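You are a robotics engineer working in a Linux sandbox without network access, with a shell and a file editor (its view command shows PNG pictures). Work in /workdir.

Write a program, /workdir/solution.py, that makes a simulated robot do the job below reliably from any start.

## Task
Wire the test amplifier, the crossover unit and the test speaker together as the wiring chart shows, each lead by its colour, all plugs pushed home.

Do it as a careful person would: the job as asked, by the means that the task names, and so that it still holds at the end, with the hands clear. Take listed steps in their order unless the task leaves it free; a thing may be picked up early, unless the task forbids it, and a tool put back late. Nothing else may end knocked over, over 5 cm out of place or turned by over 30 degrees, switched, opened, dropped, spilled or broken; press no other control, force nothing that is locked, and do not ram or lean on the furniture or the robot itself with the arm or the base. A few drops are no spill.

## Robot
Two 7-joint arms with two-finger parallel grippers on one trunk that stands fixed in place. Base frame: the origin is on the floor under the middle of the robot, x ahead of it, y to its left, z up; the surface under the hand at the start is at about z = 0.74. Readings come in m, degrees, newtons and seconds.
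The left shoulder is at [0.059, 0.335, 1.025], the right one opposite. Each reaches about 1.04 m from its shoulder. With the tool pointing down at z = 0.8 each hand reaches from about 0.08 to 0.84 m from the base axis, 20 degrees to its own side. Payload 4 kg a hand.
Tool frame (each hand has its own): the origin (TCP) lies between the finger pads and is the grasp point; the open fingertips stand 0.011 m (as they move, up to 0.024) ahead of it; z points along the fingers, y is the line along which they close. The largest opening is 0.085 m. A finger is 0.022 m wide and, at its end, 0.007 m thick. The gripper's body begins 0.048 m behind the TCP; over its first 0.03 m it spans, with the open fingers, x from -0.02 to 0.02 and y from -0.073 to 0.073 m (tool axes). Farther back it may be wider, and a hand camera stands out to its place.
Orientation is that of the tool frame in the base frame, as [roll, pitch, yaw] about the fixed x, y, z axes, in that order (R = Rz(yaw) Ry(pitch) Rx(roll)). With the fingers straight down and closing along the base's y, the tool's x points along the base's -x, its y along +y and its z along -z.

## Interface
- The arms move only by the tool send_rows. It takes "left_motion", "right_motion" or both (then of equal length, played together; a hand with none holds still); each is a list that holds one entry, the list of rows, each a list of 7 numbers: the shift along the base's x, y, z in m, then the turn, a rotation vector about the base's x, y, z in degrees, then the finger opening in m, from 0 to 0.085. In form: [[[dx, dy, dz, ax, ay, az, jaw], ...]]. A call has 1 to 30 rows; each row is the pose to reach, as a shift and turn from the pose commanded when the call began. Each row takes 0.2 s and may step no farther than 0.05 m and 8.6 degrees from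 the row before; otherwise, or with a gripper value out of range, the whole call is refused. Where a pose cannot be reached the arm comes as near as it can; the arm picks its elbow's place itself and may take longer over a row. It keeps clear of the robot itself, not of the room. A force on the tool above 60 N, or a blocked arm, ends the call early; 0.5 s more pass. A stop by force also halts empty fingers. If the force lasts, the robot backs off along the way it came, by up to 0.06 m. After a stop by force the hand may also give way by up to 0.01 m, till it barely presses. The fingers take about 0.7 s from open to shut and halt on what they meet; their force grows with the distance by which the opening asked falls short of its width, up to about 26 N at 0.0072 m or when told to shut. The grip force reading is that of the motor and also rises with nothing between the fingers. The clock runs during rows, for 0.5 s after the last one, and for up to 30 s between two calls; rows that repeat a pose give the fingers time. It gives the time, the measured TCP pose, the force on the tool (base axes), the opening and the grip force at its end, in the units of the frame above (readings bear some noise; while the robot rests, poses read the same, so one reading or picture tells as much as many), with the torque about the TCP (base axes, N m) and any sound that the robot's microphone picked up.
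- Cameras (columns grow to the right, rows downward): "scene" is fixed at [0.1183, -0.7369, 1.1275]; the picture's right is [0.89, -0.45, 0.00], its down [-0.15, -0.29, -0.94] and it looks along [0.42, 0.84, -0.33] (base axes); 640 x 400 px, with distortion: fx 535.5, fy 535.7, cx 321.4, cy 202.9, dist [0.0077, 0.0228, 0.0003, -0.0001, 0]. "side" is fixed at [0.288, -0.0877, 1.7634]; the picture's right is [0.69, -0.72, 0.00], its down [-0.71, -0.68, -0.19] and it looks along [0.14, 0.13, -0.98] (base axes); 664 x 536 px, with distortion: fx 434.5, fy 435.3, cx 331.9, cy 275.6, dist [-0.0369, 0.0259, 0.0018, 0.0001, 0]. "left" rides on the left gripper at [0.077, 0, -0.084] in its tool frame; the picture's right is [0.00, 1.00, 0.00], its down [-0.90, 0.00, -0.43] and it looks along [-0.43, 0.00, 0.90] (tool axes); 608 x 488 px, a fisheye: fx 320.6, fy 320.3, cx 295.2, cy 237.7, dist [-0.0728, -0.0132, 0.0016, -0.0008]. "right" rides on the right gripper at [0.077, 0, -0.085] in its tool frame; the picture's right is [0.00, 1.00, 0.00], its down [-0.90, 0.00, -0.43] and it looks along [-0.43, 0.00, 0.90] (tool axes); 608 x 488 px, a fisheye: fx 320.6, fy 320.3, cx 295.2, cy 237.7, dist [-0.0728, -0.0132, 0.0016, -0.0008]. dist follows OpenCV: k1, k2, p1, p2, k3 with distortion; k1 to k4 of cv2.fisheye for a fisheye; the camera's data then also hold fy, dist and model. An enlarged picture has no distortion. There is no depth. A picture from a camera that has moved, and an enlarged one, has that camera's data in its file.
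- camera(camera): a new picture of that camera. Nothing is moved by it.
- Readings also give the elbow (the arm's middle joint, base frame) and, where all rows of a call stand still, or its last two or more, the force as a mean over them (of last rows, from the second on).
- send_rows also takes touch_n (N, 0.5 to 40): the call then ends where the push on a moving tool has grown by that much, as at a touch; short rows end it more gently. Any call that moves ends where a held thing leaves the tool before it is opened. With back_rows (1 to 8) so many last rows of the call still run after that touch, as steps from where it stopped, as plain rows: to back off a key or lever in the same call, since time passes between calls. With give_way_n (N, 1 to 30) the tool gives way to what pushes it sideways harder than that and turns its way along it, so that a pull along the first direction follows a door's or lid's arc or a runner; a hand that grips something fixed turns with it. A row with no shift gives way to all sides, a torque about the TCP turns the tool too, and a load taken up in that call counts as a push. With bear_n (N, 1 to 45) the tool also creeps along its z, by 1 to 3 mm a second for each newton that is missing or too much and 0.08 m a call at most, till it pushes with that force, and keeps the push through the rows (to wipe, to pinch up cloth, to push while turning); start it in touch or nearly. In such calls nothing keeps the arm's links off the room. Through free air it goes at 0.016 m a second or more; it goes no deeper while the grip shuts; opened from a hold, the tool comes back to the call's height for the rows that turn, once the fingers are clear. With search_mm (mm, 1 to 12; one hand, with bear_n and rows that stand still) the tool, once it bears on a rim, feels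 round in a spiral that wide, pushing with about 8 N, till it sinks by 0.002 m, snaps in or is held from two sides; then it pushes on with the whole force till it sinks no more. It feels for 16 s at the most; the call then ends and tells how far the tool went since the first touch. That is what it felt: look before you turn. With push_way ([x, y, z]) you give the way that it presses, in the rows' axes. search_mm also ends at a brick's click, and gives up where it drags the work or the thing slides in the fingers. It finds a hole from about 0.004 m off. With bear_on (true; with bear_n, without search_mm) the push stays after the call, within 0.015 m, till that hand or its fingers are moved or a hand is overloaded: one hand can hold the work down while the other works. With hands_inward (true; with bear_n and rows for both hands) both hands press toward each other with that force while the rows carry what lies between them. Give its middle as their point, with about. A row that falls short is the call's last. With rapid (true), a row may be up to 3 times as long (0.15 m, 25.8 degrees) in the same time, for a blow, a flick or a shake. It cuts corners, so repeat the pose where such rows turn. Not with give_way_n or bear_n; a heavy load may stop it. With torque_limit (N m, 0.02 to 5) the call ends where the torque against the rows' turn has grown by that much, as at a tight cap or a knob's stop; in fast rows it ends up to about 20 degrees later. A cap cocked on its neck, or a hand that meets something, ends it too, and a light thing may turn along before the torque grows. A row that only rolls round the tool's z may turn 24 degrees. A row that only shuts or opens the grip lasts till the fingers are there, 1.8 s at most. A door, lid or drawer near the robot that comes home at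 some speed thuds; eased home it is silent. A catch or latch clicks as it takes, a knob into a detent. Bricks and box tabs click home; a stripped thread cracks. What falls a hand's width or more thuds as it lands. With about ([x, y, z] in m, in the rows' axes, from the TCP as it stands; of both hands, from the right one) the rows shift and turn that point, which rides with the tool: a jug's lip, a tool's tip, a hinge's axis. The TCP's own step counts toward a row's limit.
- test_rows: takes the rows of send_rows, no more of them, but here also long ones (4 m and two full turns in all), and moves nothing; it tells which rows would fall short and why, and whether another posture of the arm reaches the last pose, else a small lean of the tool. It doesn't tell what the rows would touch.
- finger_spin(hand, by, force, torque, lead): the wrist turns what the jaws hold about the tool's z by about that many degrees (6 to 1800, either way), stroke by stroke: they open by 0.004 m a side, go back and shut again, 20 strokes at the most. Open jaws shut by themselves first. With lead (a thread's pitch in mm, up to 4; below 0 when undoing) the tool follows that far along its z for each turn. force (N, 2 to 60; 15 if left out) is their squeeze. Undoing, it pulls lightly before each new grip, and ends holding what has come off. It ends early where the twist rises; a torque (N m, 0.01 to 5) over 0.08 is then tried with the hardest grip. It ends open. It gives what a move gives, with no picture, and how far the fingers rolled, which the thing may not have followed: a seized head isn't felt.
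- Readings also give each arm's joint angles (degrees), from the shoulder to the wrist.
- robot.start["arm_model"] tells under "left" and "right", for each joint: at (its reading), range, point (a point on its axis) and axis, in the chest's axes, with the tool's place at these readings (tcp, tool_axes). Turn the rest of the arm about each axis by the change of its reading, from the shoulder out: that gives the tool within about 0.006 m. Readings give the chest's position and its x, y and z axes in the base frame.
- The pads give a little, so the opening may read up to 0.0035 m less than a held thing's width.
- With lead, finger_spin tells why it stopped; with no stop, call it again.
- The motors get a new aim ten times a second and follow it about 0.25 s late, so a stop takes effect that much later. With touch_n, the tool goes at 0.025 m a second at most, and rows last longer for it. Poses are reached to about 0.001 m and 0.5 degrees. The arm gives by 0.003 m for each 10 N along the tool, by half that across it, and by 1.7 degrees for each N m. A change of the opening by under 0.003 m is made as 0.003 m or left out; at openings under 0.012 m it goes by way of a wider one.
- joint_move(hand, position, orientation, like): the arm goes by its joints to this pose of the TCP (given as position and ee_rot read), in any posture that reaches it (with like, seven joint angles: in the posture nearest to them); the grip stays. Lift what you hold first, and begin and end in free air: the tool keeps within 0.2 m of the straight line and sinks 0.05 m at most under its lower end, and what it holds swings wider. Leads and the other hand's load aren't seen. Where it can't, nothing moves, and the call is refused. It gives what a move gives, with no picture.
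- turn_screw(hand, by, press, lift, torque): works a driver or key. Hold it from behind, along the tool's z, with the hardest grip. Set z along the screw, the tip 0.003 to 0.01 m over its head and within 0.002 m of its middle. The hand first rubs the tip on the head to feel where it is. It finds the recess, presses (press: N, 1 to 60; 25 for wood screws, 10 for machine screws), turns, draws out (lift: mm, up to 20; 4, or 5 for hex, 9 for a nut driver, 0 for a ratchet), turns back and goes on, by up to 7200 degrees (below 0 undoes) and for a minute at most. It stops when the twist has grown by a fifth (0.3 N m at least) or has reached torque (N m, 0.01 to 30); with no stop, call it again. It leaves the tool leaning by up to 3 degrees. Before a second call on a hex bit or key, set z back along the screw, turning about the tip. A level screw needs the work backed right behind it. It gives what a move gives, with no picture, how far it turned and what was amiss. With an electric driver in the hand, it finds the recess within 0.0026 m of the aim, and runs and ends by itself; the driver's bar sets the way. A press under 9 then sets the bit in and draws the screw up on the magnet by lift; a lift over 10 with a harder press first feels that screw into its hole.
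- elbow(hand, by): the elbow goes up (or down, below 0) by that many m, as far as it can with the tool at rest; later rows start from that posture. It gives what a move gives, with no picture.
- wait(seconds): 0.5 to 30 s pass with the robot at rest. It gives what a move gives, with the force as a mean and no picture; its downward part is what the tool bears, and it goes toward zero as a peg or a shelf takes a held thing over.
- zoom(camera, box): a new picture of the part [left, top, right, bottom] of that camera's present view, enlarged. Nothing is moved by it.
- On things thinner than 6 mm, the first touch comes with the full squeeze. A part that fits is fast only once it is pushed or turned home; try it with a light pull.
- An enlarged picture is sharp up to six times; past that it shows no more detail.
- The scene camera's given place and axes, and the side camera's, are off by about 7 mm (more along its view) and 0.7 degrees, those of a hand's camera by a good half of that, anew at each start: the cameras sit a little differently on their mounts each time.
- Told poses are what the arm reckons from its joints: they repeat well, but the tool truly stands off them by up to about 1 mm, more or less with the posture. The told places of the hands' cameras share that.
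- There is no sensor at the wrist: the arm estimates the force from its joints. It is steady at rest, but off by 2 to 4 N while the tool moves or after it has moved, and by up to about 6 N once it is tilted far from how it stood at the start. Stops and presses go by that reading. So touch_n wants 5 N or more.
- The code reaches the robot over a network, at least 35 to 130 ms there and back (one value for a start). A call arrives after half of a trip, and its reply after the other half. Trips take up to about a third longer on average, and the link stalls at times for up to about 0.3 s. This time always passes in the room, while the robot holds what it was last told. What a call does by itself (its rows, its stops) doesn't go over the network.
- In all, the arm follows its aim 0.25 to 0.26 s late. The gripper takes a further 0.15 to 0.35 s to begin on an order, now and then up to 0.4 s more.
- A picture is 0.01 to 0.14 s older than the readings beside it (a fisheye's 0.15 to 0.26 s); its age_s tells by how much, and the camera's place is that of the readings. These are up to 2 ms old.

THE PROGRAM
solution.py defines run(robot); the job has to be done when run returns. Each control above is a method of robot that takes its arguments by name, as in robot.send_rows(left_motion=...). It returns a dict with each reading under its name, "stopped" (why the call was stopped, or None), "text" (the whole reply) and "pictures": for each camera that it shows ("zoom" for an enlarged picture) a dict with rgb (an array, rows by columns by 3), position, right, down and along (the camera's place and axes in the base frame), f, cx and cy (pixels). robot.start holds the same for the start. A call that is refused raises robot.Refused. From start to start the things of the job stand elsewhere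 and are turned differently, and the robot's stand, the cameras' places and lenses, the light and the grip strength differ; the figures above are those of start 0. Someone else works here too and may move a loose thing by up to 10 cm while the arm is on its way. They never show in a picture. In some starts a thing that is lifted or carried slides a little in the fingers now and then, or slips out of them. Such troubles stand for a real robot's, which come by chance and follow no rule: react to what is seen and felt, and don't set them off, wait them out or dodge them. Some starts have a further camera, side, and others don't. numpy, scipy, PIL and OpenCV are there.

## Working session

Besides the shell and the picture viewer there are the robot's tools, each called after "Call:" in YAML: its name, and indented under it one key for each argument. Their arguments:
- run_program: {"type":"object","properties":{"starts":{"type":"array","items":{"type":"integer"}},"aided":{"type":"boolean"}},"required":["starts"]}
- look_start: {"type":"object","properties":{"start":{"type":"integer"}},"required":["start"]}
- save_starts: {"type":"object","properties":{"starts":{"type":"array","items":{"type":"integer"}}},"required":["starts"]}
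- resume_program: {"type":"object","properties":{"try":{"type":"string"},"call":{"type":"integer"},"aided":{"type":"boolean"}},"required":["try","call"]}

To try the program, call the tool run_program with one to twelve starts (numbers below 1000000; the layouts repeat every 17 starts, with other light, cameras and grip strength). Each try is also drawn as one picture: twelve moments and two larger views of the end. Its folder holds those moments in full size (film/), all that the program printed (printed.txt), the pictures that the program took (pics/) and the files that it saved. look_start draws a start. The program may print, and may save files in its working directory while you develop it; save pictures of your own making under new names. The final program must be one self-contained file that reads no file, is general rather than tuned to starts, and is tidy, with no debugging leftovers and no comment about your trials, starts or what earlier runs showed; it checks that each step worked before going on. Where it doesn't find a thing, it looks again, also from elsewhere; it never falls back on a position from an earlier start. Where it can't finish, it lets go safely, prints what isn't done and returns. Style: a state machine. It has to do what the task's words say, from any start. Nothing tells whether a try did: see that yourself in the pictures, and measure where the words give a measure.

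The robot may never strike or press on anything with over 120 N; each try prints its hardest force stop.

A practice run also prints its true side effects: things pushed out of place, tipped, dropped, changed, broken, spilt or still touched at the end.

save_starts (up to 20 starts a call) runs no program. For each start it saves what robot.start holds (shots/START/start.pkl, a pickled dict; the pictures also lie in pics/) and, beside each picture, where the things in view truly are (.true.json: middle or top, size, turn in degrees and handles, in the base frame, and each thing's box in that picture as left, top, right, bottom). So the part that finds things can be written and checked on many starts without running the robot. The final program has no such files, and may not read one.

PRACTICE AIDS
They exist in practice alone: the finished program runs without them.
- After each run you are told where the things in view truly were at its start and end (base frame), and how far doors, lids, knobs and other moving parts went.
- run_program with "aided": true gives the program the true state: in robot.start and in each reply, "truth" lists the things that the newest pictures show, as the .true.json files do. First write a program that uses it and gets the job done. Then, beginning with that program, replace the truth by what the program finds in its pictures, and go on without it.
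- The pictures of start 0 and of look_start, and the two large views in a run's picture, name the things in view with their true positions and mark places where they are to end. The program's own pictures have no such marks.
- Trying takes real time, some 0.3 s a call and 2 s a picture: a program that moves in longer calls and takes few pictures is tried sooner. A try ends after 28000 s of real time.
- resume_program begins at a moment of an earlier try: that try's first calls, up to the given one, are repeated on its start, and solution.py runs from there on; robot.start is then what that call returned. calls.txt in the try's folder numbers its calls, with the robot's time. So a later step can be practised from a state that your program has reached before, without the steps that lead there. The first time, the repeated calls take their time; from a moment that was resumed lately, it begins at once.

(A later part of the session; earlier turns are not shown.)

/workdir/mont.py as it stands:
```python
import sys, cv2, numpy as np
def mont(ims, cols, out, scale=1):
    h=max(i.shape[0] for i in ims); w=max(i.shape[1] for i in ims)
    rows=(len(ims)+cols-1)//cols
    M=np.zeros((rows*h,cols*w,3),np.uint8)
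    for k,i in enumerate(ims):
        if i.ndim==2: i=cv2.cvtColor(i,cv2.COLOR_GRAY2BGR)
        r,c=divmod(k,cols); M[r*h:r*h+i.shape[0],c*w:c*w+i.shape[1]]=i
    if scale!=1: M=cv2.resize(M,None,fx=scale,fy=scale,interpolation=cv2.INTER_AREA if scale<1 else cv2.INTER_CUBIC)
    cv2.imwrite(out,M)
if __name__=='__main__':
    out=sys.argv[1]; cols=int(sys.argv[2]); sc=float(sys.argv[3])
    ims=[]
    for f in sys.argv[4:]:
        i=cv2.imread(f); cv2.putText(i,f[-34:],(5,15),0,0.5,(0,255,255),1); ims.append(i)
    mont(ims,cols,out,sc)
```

Call:
run_program:
  starts: [200,201,202,203,204,205,206,207,208,209,210,211]

```text
start 200: the program ran to its end; ended at 404 s after 215 calls; force stops 0; side effects: none; picture: runs/027_start200/film.png
truly, at the start (base frame, m): black lead middle [0.36, 0.164, 0.743]; black plug middle [0.482, 0.196, 0.747], turned -87.0 degrees; black plug middle [0.485, 0.148, 0.747], turned -87.0 degrees; red lead middle [0.303, 0.26, 0.743]; red plug middle [0.423, 0.301, 0.747], turned -82.0 degrees; red plug middle [0.43, 0.253, 0.747], turned -82.0 degrees; blue lead middle [0.294, -0.224, 0.743]; blue plug middle [0.42, -0.232, 0.747], turned -104.0 degrees; blue plug middle [0.409, -0.278, 0.747], turned -104.0 degrees; green lead middle [0.336, 0.005, 0.743]; green plug middle [0.447, 0.067, 0.747], turned -72.0 degrees; green plug middle [0.462, 0.021, 0.747], turned -72.0 degrees; yellow lead middle [0.36, -0.146, 0.743]; yellow plug middle [0.473, -0.088, 0.747], turned -74.0 degrees; yellow plug middle [0.486, -0.134, 0.747], turned -74.0 degrees; test speaker middle [0.62, -0.257, 0.786], turned -87.0 degrees
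truly, at the end (base frame, m): black lead middle [0.422, 0.132, 0.762]; black plug middle [0.547, 0.2, 0.782], turned -85.0 degrees; black plug middle [0.536, 0.064, 0.782], turned -90.0 degrees; red lead middle [0.42, 0.181, 0.762]; red plug middle [0.542, 0.254, 0.782], turned -85.0 degrees; red plug middle [0.536, 0.112, 0.782], turned -90.0 degrees; blue lead middle [0.428, -0.12, 0.765]; blue plug middle [0.536, 0.004, 0.782], turned -90.0 degrees; blue plug middle [0.532, -0.241, 0.782], turned -87.0 degrees; green lead middle [0.432, -0.171, 0.766]; green plug middle [0.537, -0.044, 0.782], turned -90.0 degrees; green plug middle [0.535, -0.296, 0.782], turned -87.0 degrees; yellow lead middle [0.413, -0.142, 0.758]; yellow plug middle [0.537, -0.092, 0.782], turned -90.0 degrees; yellow plug middle [0.53, -0.186, 0.782], turned -87.0 degrees; test speaker middle [0.62, -0.257, 0.786], turned -87.0 degrees
All ten plugs are home.

start 201: the program ran to its end; ended at 448 s after 235 calls; force stops 0; side effects: none; picture: runs/027_start201/film.png
truly, at the start (base frame, m): black lead middle [0.528, 0.09, 0.743]; black plug middle [0.653, 0.11, 0.747], turned -92.0 degrees; black plug middle [0.651, 0.062, 0.747], turned -92.0 degrees; red lead middle [0.421, 0.147, 0.743]; red plug middle [0.533, 0.205, 0.747], turned -74.0 degrees; red plug middle [0.547, 0.158, 0.747], turned -74.0 degrees; blue lead middle [0.456, -0.291, 0.743]; blue plug middle [0.582, -0.292, 0.747], turned -101.0 degrees; blue plug middle [0.573, -0.339, 0.747], turned -101.0 degrees; green lead middle [0.488, -0.128, 0.743]; green plug middle [0.588, -0.048, 0.747], turned -63.0 degrees; green plug middle [0.608, -0.093, 0.747], turned -62.0 degrees; yellow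 lead middle [0.472, -0.209, 0.743]; yellow plug middle [0.587, -0.168, 0.747], turned -79.0 degrees; yellow plug middle [0.6, -0.202, 0.747], turned -79.0 degrees
truly, at the end (base frame, m): black lead middle [0.579, 0.087, 0.761]; black plug middle [0.699, 0.153, 0.782], turned -90.0 degrees; black plug middle [0.699, 0.019, 0.782], turned -90.0 degrees; red lead middle [0.579, 0.136, 0.762]; red plug middle [0.698, 0.207, 0.782], turned -90.0 degrees; red plug middle [0.699, 0.067, 0.782], turned -90.0 degrees; blue lead middle [0.587, -0.157, 0.765]; blue plug middle [0.699, -0.041, 0.782], turned -90.0 degrees; blue plug middle [0.688, -0.284, 0.782], turned -95.0 degrees; green lead middle [0.586, -0.208, 0.765]; green plug middle [0.699, -0.089, 0.782], turned -90.0 degrees; green plug middle [0.684, -0.339, 0.782], turned -95.0 degrees; yellow lead middle [0.575, -0.179, 0.759]; yellow plug middle [0.699, -0.137, 0.782], turned -90.0 degrees; yellow plug middle [0.693, -0.229, 0.782], turned -95.0 degrees; spike box middle [0.515, 0.51, 0.748], turned -6.0 degrees
Blue lead, crossover LOW: the plug has to be drawn into the open.
All ten plugs are home.

start 202: the program ran to its end; ended at 436 s after 232 calls; force stops 0; side effects: none; picture: runs/027_start202/film.png
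truly, at the start (base frame, m): black lead middle [0.477, 0.254, 0.743]; black plug middle [0.596, 0.296, 0.747], turned -82.0 degrees; black plug middle [0.603, 0.248, 0.747], turned -82.0 degrees; red lead middle [0.453, 0.347, 0.743]; red plug middle [0.556, 0.42, 0.747], turned -66.0 degrees; red plug middle [0.576, 0.376, 0.747], turned -66.0 degrees; blue lead middle [0.442, -0.069, 0.745]; blue plug middle [0.562, -0.123, 0.747], turned -122.0 degrees; blue plug middle [0.522, -0.162, 0.747], turned -122.0 degrees; green lead middle [0.473, 0.055, 0.743]; green plug middle [0.587, 0.111, 0.747], turned -75.0 degrees; green plug middle [0.599, 0.064, 0.747], turned -75.0 degrees; yellow lead middle [0.443, -0.105, 0.744]; yellow plug middle [0.532, -0.016, 0.747], turned -59.0 degrees; yellow plug middle [0.559, -0.056, 0.747], turned -54.0 degrees; test speaker middle [0.722, -0.16, 0.786], turned -97.0 degrees
truly, at the end (base frame, m): black lead middle [0.529, 0.235, 0.762]; black plug middle [0.649, 0.303, 0.782], turned -90.0 degrees; black plug middle [0.649, 0.169, 0.782], turned -90.0 degrees; red lead middle [0.529, 0.285, 0.762]; red plug middle [0.649, 0.357, 0.782], turned -90.0 degrees; red plug middle [0.649, 0.217, 0.782], turned -90.0 degrees; blue lead middle [0.542, -0.025, 0.765]; blue plug middle [0.649, 0.108, 0.782], turned -89.0 degrees; blue plug middle [0.639, -0.129, 0.782], turned -97.0 degrees; green lead middle [0.534, -0.053, 0.766]; green plug middle [0.649, 0.06, 0.782], turned -90.0 degrees; green plug middle [0.633, -0.184, 0.782], turned -97.0 degrees; yellow lead middle [0.527, -0.037, 0.759]; yellow plug middle [0.649, 0.012, 0.782], turned -89.0 degrees; yellow plug middle [0.646, -0.075, 0.782], turned -97.0 degrees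; black thumb nut middle [0.4, -0.38, 0.748], turned 90.0 degrees
Yellow lead, crossover HIGH: the plug has to be drawn into the open.
All ten plugs are home.

start 203: the program ran to its end; ended at 480 s after 262 calls; force stops 0; side effects: none; picture: runs/027_start203/film.png
truly, at the start (base frame, m): black lead middle [0.459, 0.041, 0.743]; black plug middle [0.582, 0.07, 0.747], turned -88.0 degrees; black plug middle [0.584, 0.022, 0.747], turned -88.0 degrees; red lead middle [0.44, 0.239, 0.743]; red plug middle [0.566, 0.232, 0.747], turned -104.0 degrees; red plug middle [0.555, 0.185, 0.747], turned -104.0 degrees; blue lead middle [0.386, -0.219, 0.744]; blue plug middle [0.501, -0.247, 0.747], turned -119.0 degrees; blue plug middle [0.503, -0.277, 0.747], turned -107.0 degrees; green lead middle [0.44, -0.066, 0.743]; green plug middle [0.566, -0.054, 0.747], turned -95.0 degrees; green plug middle [0.562, -0.101, 0.747], turned -95.0 degrees; yellow lead middle [0.476, -0.24, 0.743]; yellow plug middle [0.597, -0.201, 0.747], turned -83.0 degrees; yellow plug middle [0.602, -0.249, 0.747], turned -83.0 degrees; test amplifier middle [0.717, 0.201, 0.777], turned -86.0 degrees
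truly, at the end (base frame, m): black lead middle [0.518, 0.083, 0.761]; black plug middle [0.633, 0.154, 0.782], turned -86.0 degrees; black plug middle [0.641, 0.022, 0.782], turned -90.0 degrees; red lead middle [0.516, 0.131, 0.762]; red plug middle [0.63, 0.207, 0.782], turned -86.0 degrees; red plug middle [0.641, 0.07, 0.782], turned -90.0 degrees; blue lead middle [0.539, -0.159, 0.764]; blue plug middle [0.641, -0.039, 0.782], turned -89.0 degrees; blue plug middle [0.648, -0.28, 0.782], turned -91.0 degrees; green lead middle [0.539, -0.212, 0.764]; green plug middle [0.642, -0.087, 0.782], turned -89.0 degrees; green plug middle [0.648, -0.335, 0.782], turned -91.0 degrees; yellow lead middle [0.525, -0.174, 0.759]; yellow plug middle [0.642, -0.134, 0.782], turned -90.0 degrees; yellow plug middle [0.649, -0.225, 0.782], turned -91.0 degrees; spike box middle [0.465, 0.51, 0.748], turned -6.0 degrees
Blue lead, crossover LOW: the plug has to be drawn into the open.
Yellow lead, speaker TWEETER: the plug has to be drawn into the open.
Yellow lead, speaker TWEETER: the plug has to be drawn into the open.
All ten plugs are home.

start 204: the program ran to its end; ended at 437 s after 233 calls; force stops 0; side effects: none; picture: runs/027_start204/film.png
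truly, at the start (base frame, m): black lead middle [0.408, 0.124, 0.743]; black plug middle [0.528, 0.165, 0.747], turned -83.0 degrees; black plug middle [0.535, 0.117, 0.747], turned -83.0 degrees; red lead middle [0.433, 0.249, 0.743]; red plug middle [0.543, 0.313, 0.747], turned -71.0 degrees; red plug middle [0.559, 0.268, 0.747], turned -71.0 degrees; blue lead middle [0.357, -0.217, 0.743]; blue plug middle [0.482, -0.235, 0.747], turned -109.0 degrees; blue plug middle [0.467, -0.28, 0.747], turned -109.0 degrees; green lead middle [0.438, 0.03, 0.743]; green plug middle [0.561, 0.061, 0.747], turned -87.0 degrees; green plug middle [0.563, 0.013, 0.747], turned -87.0 degrees; yellow lead middle [0.329, -0.056, 0.743]; yellow plug middle [0.455, -0.045, 0.747], turned -96.0 degrees; yellow plug middle [0.45, -0.093, 0.747], turned -96.0 degrees; test speaker middle [0.685, -0.25, 0.786], turned -90.0 degrees
truly, at the end (base frame, m): black lead middle [0.479, 0.135, 0.761]; black plug middle [0.598, 0.203, 0.782], turned -90.0 degrees; black plug middle [0.599, 0.069, 0.782], turned -90.0 degrees; red lead middle [0.479, 0.185, 0.762]; red plug middle [0.598, 0.257, 0.782], turned -90.0 degrees; red plug middle [0.599, 0.117, 0.782], turned -90.0 degrees; blue lead middle [0.492, -0.11, 0.762]; blue plug middle [0.599, 0.009, 0.782], turned -90.0 degrees; blue plug middle [0.599, -0.23, 0.782], turned -90.0 degrees; green lead middle [0.493, -0.162, 0.767]; green plug middle [0.599, -0.039, 0.782], turned -90.0 degrees; green plug middle [0.599, -0.285, 0.782], turned -90.0 degrees; yellow lead middle [0.478, -0.133, 0.761]; yellow plug middle [0.599, -0.087, 0.782], turned -90.0 degrees; yellow plug middle [0.599, -0.175, 0.782], turned -90.0 degrees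; black thumb nut middle [0.35, -0.48, 0.748], turned 90.0 degrees
Green lead, speaker COM: the plug has to be drawn into the open.
All ten plugs are home.

start 205: the program ran to its end; ended at 595 s after 313 calls; force stops 0; side effects: none; picture: runs/027_start205/film.png
truly, at the start (base frame, m): black lead middle [0.372, 0.156, 0.744]; black plug middle [0.497, 0.19, 0.747], turned -82.0 degrees; black plug middle [0.495, 0.149, 0.747], turned -83.0 degrees; red lead middle [0.318, 0.279, 0.743]; red plug middle [0.441, 0.246, 0.747], turned -116.0 degrees; red plug middle [0.42, 0.203, 0.747], turned -116.0 degrees; blue lead middle [0.33, -0.229, 0.743]; blue plug middle [0.447, -0.179, 0.747], turned -78.0 degrees; blue plug middle [0.457, -0.226, 0.747], turned -78.0 degrees; green lead middle [0.402, 0.071, 0.743]; green plug middle [0.517, 0.018, 0.747], turned -124.0 degrees; green plug middle [0.488, -0.02, 0.747], turned -127.0 degrees; yellow lead middle [0.414, -0.124, 0.743]; yellow plug middle [0.532, -0.078, 0.747], turned -80.0 degrees; yellow plug middle [0.54, -0.125, 0.747], turned -80.0 degrees; test amplifier middle [0.685, 0.245, 0.777], turned -90.0 degrees
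truly, at the end (base frame, m): black lead middle [0.474, 0.142, 0.761]; black plug middle [0.599, 0.203, 0.782], turned -90.0 degrees; black plug middle [0.589, 0.074, 0.782], turned -92.0 degrees; red lead middle [0.475, 0.196, 0.762]; red plug middle [0.599, 0.257, 0.782], turned -90.0 degrees; red plug middle [0.591, 0.122, 0.782], turned -92.0 degrees; blue lead middle [0.488, -0.11, 0.765]; blue plug middle [0.587, 0.014, 0.782], turned -92.0 degrees; blue plug middle [0.599, -0.23, 0.782], turned -90.0 degrees; green lead middle [0.494, -0.138, 0.766]; green plug middle [0.585, -0.034, 0.782], turned -92.0 degrees; green plug middle [0.598, -0.284, 0.782], turned -91.0 degrees; yellow lead middle [0.478, -0.127, 0.759]; yellow plug middle [0.583, -0.082, 0.782], turned -92.0 degrees; yellow plug middle [0.599, -0.175, 0.782], turned -90.0 degrees; black thumb nut middle [0.35, -0.48, 0.748], turned 90.0 degrees
Blue lead, crossover LOW: the hand did not get to the socket.
Blue lead, crossover LOW: the plug has to be drawn into the open.
Blue lead, crossover LOW: the plug has to be drawn into the open.
Blue lead, crossover LOW: the hand did not get to the socket.
Blue lead, crossover LOW: the plug has to be drawn into the open.
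All ten plugs are home.

start 206: the program ran to its end; ended at 555 s after 295 calls; force stops 0; side effects: none; picture: runs/027_start206/film.png
truly, at the start (base frame, m): black lead middle [0.44, 0.206, 0.744]; black plug middle [0.552, 0.249, 0.747], turned -87.0 degrees; black plug middle [0.571, 0.206, 0.747], turned -78.0 degrees; red lead middle [0.46, 0.384, 0.743]; red plug middle [0.586, 0.37, 0.747], turned -107.0 degrees; red plug middle [0.572, 0.325, 0.747], turned -107.0 degrees; blue lead middle [0.479, -0.124, 0.745]; blue plug middle [0.594, -0.176, 0.747], turned -125.0 degrees; blue plug middle [0.566, -0.215, 0.747], turned -124.0 degrees; green lead middle [0.471, 0.147, 0.744]; green plug middle [0.596, 0.134, 0.747], turned -111.0 degrees; green plug middle [0.582, 0.083, 0.747], turned -106.0 degrees; yellow lead middle [0.456, -0.117, 0.744]; yellow plug middle [0.557, -0.044, 0.747], turned -67.0 degrees; yellow plug middle [0.58, -0.083, 0.747], turned -68.0 degrees; test amplifier middle [0.735, 0.295, 0.777], turned -90.0 degrees
truly, at the end (base frame, m): black lead middle [0.52, 0.19, 0.762]; black plug middle [0.648, 0.253, 0.782], turned -90.0 degrees; black plug middle [0.63, 0.119, 0.782], turned -90.0 degrees; red lead middle [0.52, 0.242, 0.762]; red plug middle [0.648, 0.307, 0.782], turned -90.0 degrees; red plug middle [0.63, 0.167, 0.782], turned -90.0 degrees; blue lead middle [0.528, -0.068, 0.765]; blue plug middle [0.63, 0.058, 0.782], turned -89.0 degrees; blue plug middle [0.638, -0.187, 0.782], turned -92.0 degrees; green lead middle [0.529, -0.114, 0.765]; green plug middle [0.63, 0.01, 0.782], turned -90.0 degrees; green plug middle [0.636, -0.242, 0.782], turned -92.0 degrees; yellow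 lead middle [0.515, -0.097, 0.759]; yellow plug middle [0.631, -0.038, 0.782], turned -89.0 degrees; yellow plug middle [0.639, -0.133, 0.782], turned -91.0 degrees; black thumb nut middle [0.4, -0.43, 0.748], turned 90.0 degrees
Blue lead, crossover LOW: the plug has to be drawn into the open.
Blue lead, crossover LOW: the plug has to be drawn into the open.
Blue lead, crossover LOW: the plug has to be drawn into the open.
Blue lead, crossover LOW: the plug has to be drawn into the open.
Blue lead, speaker WOOFER: the plug has to be drawn into the open.
All ten plugs are home.

start 207: the program ran to its end; ended at 427 s after 231 calls; force stops 0; side effects: none; picture: runs/027_start207/film.png
truly, at the start (base frame, m): black lead middle [0.426, 0.058, 0.744]; black plug middle [0.54, 0.092, 0.747], turned -89.0 degrees; black plug middle [0.558, 0.049, 0.747], turned -87.0 degrees; red lead middle [0.346, 0.195, 0.743]; red plug middle [0.473, 0.202, 0.747], turned -98.0 degrees; red plug middle [0.466, 0.155, 0.747], turned -98.0 degrees; blue lead middle [0.392, -0.291, 0.743]; blue plug middle [0.515, -0.261, 0.747], turned -87.0 degrees; blue plug middle [0.517, -0.309, 0.747], turned -87.0 degrees; green lead middle [0.392, 0.014, 0.744]; green plug middle [0.509, -0.038, 0.747], turned -125.0 degrees; green plug middle [0.48, -0.076, 0.747], turned -124.0 degrees; yellow lead middle [0.393, -0.218, 0.743]; yellow plug middle [0.511, -0.171, 0.747], turned -79.0 degrees; yellow plug middle [0.52, -0.219, 0.747], turned -79.0 degrees; test speaker middle [0.685, -0.3, 0.786], turned -90.0 degrees
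truly, at the end (base frame, m): black lead middle [0.505, 0.036, 0.764]; black plug middle [0.591, 0.159, 0.782], turned -91.0 degrees; black plug middle [0.599, 0.019, 0.782], turned -89.0 degrees; red lead middle [0.477, 0.138, 0.762]; red plug middle [0.592, 0.213, 0.782], turned -91.0 degrees; red plug middle [0.599, 0.067, 0.782], turned -90.0 degrees; blue lead middle [0.497, -0.177, 0.765]; blue plug middle [0.599, -0.041, 0.782], turned -90.0 degrees; blue plug middle [0.599, -0.28, 0.782], turned -90.0 degrees; green lead middle [0.518, -0.172, 0.771]; green plug middle [0.599, -0.089, 0.782], turned -90.0 degrees; green plug middle [0.599, -0.334, 0.782], turned -91.0 degrees; yellow lead middle [0.478, -0.184, 0.761]; yellow plug middle [0.599, -0.137, 0.782], turned -90.0 degrees; yellow plug middle [0.599, -0.225, 0.782], turned -90.0 degrees; test speaker middle [0.685, -0.3, 0.786], turned -90.0 degrees
Green lead, speaker COM: the plug has to be drawn into the open.
All ten plugs are home.

start 208: the program ran to its end; ended at 470 s after 261 calls; force stops 0; side effects: none; picture: runs/027_start208/film.png
truly, at the start (base frame, m): black lead middle [0.43, 0.145, 0.743]; black plug middle [0.553, 0.176, 0.747], turned -87.0 degrees; black plug middle [0.555, 0.128, 0.747], turned -87.0 degrees; red lead middle [0.466, 0.368, 0.743]; red plug middle [0.593, 0.376, 0.747], turned -97.0 degrees; red plug middle [0.587, 0.329, 0.747], turned -97.0 degrees; blue lead middle [0.439, -0.22, 0.743]; blue plug middle [0.541, -0.144, 0.747], turned -64.0 degrees; blue plug middle [0.561, -0.188, 0.747], turned -64.0 degrees; green lead middle [0.472, 0.007, 0.744]; green plug middle [0.586, 0.062, 0.747], turned -75.0 degrees;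 green plug middle [0.598, 0.016, 0.747], turned -74.0 degrees; yellow lead middle [0.42, -0.028, 0.743]; yellow plug middle [0.546, -0.038, 0.747], turned -101.0 degrees; yellow plug middle [0.535, -0.082, 0.747], turned -103.0 degrees; test amplifier middle [0.729, 0.296, 0.777], turned -89.0 degrees
truly, at the end (base frame, m): black lead middle [0.526, 0.184, 0.761]; black plug middle [0.643, 0.252, 0.782], turned -89.0 degrees; black plug middle [0.648, 0.119, 0.782], turned -90.0 degrees; red lead middle [0.526, 0.232, 0.762]; red plug middle [0.642, 0.306, 0.782], turned -88.0 degrees; red plug middle [0.649, 0.167, 0.782], turned -90.0 degrees; blue lead middle [0.549, -0.065, 0.775]; blue plug middle [0.649, -0.18, 0.782], turned 90.0 degrees; blue plug middle [0.649, 0.059, 0.782], turned -90.0 degrees; green lead middle [0.548, -0.107, 0.768]; green plug middle [0.649, 0.011, 0.782], turned -90.0 degrees; green plug middle [0.649, -0.235, 0.782], turned -91.0 degrees; yellow lead middle [0.556, -0.126, 0.765]; yellow plug middle [0.648, -0.037, 0.782], turned -89.0 degrees; yellow plug middle [0.649, -0.125, 0.782], turned -90.0 degrees; black thumb nut middle [0.4, -0.43, 0.748], turned 90.0 degrees
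Yellow lead, speaker TWEETER: the plug has to be drawn into the open.
Blue lead, crossover LOW: the fingers met something.
Blue lead, speaker WOOFER: the plug has to be drawn into the open.
All ten plugs are home.

start 209: the program ran to its end; ended at 404 s after 212 calls; force stops 0; side effects: none; picture: runs/027_start209/film.png
truly, at the start (base frame, m): black lead middle [0.416, 0.001, 0.744]; black plug middle [0.531, 0.071, 0.747], turned -68.0 degrees; black plug middle [0.533, 0.019, 0.747], turned -65.0 degrees; red lead middle [0.37, 0.221, 0.743]; red plug middle [0.497, 0.217, 0.747], turned -103.0 degrees; red plug middle [0.487, 0.17, 0.747], turned -103.0 degrees; blue lead middle [0.425, -0.439, 0.743]; blue plug middle [0.537, -0.381, 0.747], turned -74.0 degrees; blue plug middle [0.551, -0.427, 0.747], turned -74.0 degrees; green lead middle [0.386, -0.067, 0.744]; green plug middle [0.496, -0.03, 0.747], turned -88.0 degrees; green plug middle [0.521, -0.07, 0.747], turned -85.0 degrees; yellow lead middle [0.43, -0.177, 0.743]; yellow plug middle [0.548, -0.132, 0.747], turned -81.0 degrees; yellow plug middle [0.556, -0.18, 0.747], turned -81.0 degrees; test amplifier middle [0.665, 0.147, 0.777], turned -85.0 degrees
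truly, at the end (base frame, m): black lead middle [0.471, 0.024, 0.761]; black plug middle [0.583, 0.098, 0.782], turned -85.0 degrees; black plug middle [0.599, -0.031, 0.782], turned -90.0 degrees; red lead middle [0.47, 0.072, 0.762]; red plug middle [0.578, 0.152, 0.782], turned -85.0 degrees; red plug middle [0.599, 0.017, 0.782], turned -90.0 degrees; blue lead middle [0.489, -0.207, 0.762]; blue plug middle [0.599, -0.091, 0.782], turned -89.0 degrees; blue plug middle [0.594, -0.326, 0.782], turned -93.0 degrees; green lead middle [0.488, -0.257, 0.766]; green plug middle [0.599, -0.139, 0.782], turned -90.0 degrees; green plug middle [0.591, -0.381, 0.782], turned -93.0 degrees; yellow lead middle [0.476, -0.228, 0.761]; yellow plug middle [0.599, -0.187, 0.782], turned -90.0 degrees; yellow plug middle [0.596, -0.271, 0.782], turned -93.0 degrees; spike box middle [0.415, 0.46, 0.748], turned -6.0 degrees
All ten plugs are home.

start 210: the program ran to its end; ended at 404 s after 219 calls; force stops 0; side effects: none; picture: runs/027_start210/film.png
truly, at the start (base frame, m): black lead middle [0.412, 0.129, 0.743]; black plug middle [0.537, 0.149, 0.747], turned -92.0 degrees; black plug middle [0.535, 0.101, 0.747], turned -92.0 degrees; red lead middle [0.395, 0.258, 0.743]; red plug middle [0.508, 0.316, 0.747], turned -74.0 degrees; red plug middle [0.521, 0.27, 0.747], turned -74.0 degrees; blue lead middle [0.334, -0.26, 0.743]; blue plug middle [0.451, -0.212, 0.747], turned -79.0 degrees; blue plug middle [0.46, -0.259, 0.747], turned -79.0 degrees; green lead middle [0.382, 0.021, 0.743]; green plug middle [0.507, -0.001, 0.747], turned -111.0 degrees; green plug middle [0.489, -0.045, 0.747], turned -111.0 degrees; yellow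 lead middle [0.388, -0.11, 0.743]; yellow plug middle [0.515, -0.105, 0.747], turned -99.0 degrees; yellow plug middle [0.507, -0.153, 0.747], turned -99.0 degrees; test amplifier middle [0.676, 0.25, 0.777], turned -91.0 degrees
truly, at the end (base frame, m): black lead middle [0.471, 0.137, 0.761]; black plug middle [0.589, 0.209, 0.782], turned -91.0 degrees; black plug middle [0.589, 0.066, 0.782], turned -87.0 degrees; red lead middle [0.47, 0.187, 0.762]; red plug middle [0.591, 0.263, 0.782], turned -91.0 degrees; red plug middle [0.586, 0.114, 0.782], turned -87.0 degrees; blue lead middle [0.488, -0.119, 0.762]; blue plug middle [0.592, 0.006, 0.782], turned -87.0 degrees; blue plug middle [0.599, -0.23, 0.782], turned -90.0 degrees; green lead middle [0.495, -0.156, 0.763]; green plug middle [0.594, -0.042, 0.782], turned -87.0 degrees; green plug middle [0.599, -0.285, 0.782], turned -90.0 degrees; yellow lead middle [0.477, -0.142, 0.766]; yellow plug middle [0.597, -0.09, 0.782], turned -87.0 degrees; yellow plug middle [0.599, -0.175, 0.782], turned -90.0 degrees; black thumb nut middle [0.35, -0.48, 0.748], turned 90.0 degrees
All ten plugs are home.

start 211: the program ran to its end; ended at 417 s after 229 calls; force stops 0; side effects: none; picture: runs/027_start211/film.png
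truly, at the start (base frame, m): black lead middle [0.422, 0.148, 0.743]; black plug middle [0.548, 0.131, 0.747], turned -109.0 degrees; black plug middle [0.532, 0.086, 0.747], turned -109.0 degrees; red lead middle [0.423, 0.281, 0.743]; red plug middle [0.547, 0.257, 0.747], turned -112.0 degrees; red plug middle [0.529, 0.212, 0.747], turned -112.0 degrees; blue lead middle [0.422, -0.204, 0.743]; blue plug middle [0.548, -0.192, 0.747], turned -95.0 degrees; blue plug middle [0.544, -0.239, 0.747], turned -95.0 degrees; green lead middle [0.429, -0.045, 0.743]; green plug middle [0.536, 0.018, 0.747], turned -71.0 degrees; green plug middle [0.554, -0.019, 0.747], turned -72.0 degrees; yellow lead middle [0.388, -0.139, 0.745]; yellow plug middle [0.509, -0.11, 0.747], turned 106.0 degrees; yellow plug middle [0.505, -0.16, 0.748], turned 72.0 degrees; test speaker middle [0.685, -0.25, 0.786], turned -90.0 degrees
truly, at the end (base frame, m): black lead middle [0.475, 0.134, 0.762]; black plug middle [0.589, 0.206, 0.782], turned -91.0 degrees; black plug middle [0.599, 0.069, 0.782], turned -90.0 degrees; red lead middle [0.475, 0.188, 0.761]; red plug middle [0.59, 0.26, 0.782], turned -91.0 degrees; red plug middle [0.599, 0.117, 0.782], turned -90.0 degrees; blue lead middle [0.494, -0.119, 0.765]; blue plug middle [0.599, 0.009, 0.782], turned -90.0 degrees; blue plug middle [0.599, -0.23, 0.782], turned -90.0 degrees; green lead middle [0.493, -0.154, 0.766]; green plug middle [0.599, -0.039, 0.782], turned -90.0 degrees; green plug middle [0.599, -0.285, 0.782], turned -90.0 degrees; yellow lead middle [0.486, -0.135, 0.762]; yellow plug middle [0.599, -0.087, 0.782], turned 90.0 degrees; yellow plug middle [0.599, -0.175, 0.782], turned 90.0 degrees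; black thumb nut middle [0.35, -0.48, 0.748], turned 90.0 degrees
Red lead, crossover IN+: the plug has to be drawn into the open.
All ten plugs are home.
```

View /workdir/runs/027_start208/film.png

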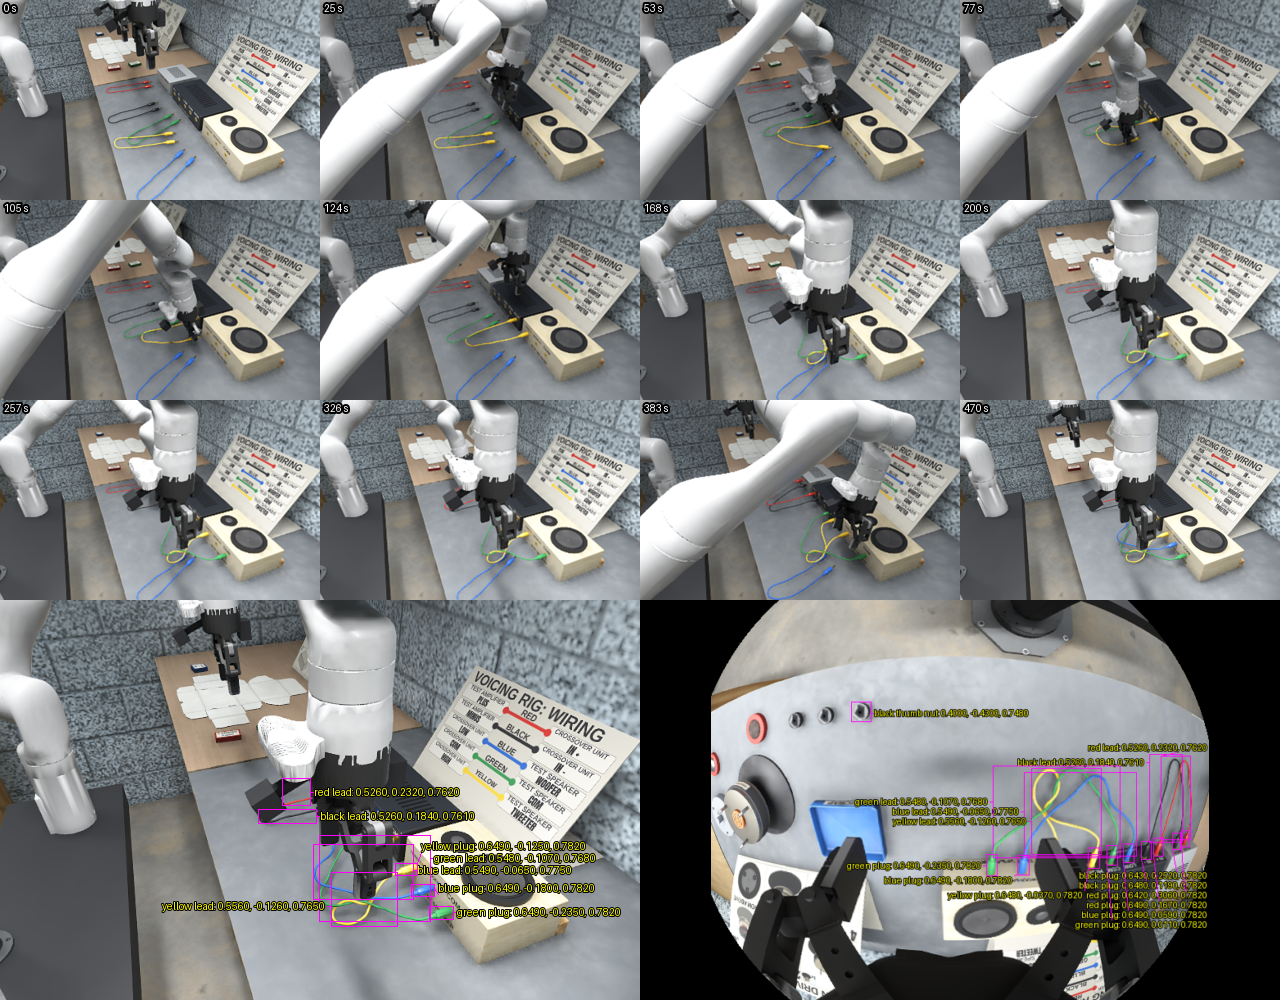

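```bash
cd /workdir; ls runs/027_start208 runs/027_start208/film; ls runs/027_start208/pics | tail -8; ls runs/027_start211/pics | tail -8; for d in runs/027_*; do echo $d $(grep -ci snap $d/calls.txt) $(grep -ciE "thud|crack" $d/calls.txt); done; head -5 runs/027_start208/calls.txt | cut -c1-250
```

```text
runs/027_start208:
calls.txt
film
film.png
pics
printed.txt
solution.py

runs/027_start208/film:
00_0s.png
01_25s.png
02_53s.png
03_77s.png
04_105s.png
05_124s.png
06_168s.png
07_200s.png
08_257s.png
09_326s.png
10_383s.png
11_470s.png
285_zoom.json
285_zoom.png
295_zoom.json
295_zoom.png
297_zoom.json
297_zoom.png
299_zoom.json
299_zoom.png
251_zoom.json
251_zoom.png
260_zoom.json
260_zoom.png
262_zoom.json
262_zoom.png
264_zoom.json
264_zoom.png
runs/027_start200 0 0
runs/027_start201 0 0
runs/027_start202 0 0
runs/027_start203 0 0
runs/027_start204 0 0
runs/027_start205 0 0
runs/027_start206 0 0
runs/027_start207 0 0
runs/027_start208 0 0
runs/027_start209 0 0
runs/027_start210 0 0
runs/027_start211 0 0
1 1.3 s joint_move
2 4.0 s joint_move
3 6.1 s send_rows
4 6.1 s camera
5 7.4 s camera
```

```bash
cd /workdir && python3 mont.py view/final_a.png 3 0.8 runs/027_start208/pics/{295,297,299}_zoom.png runs/027_start211/pics/{260,262,264}_zoom.png && python3 -c "
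from PIL import Image; print(Image.open('view/final_a.png').size)"
```

```text
(1459, 973)
```

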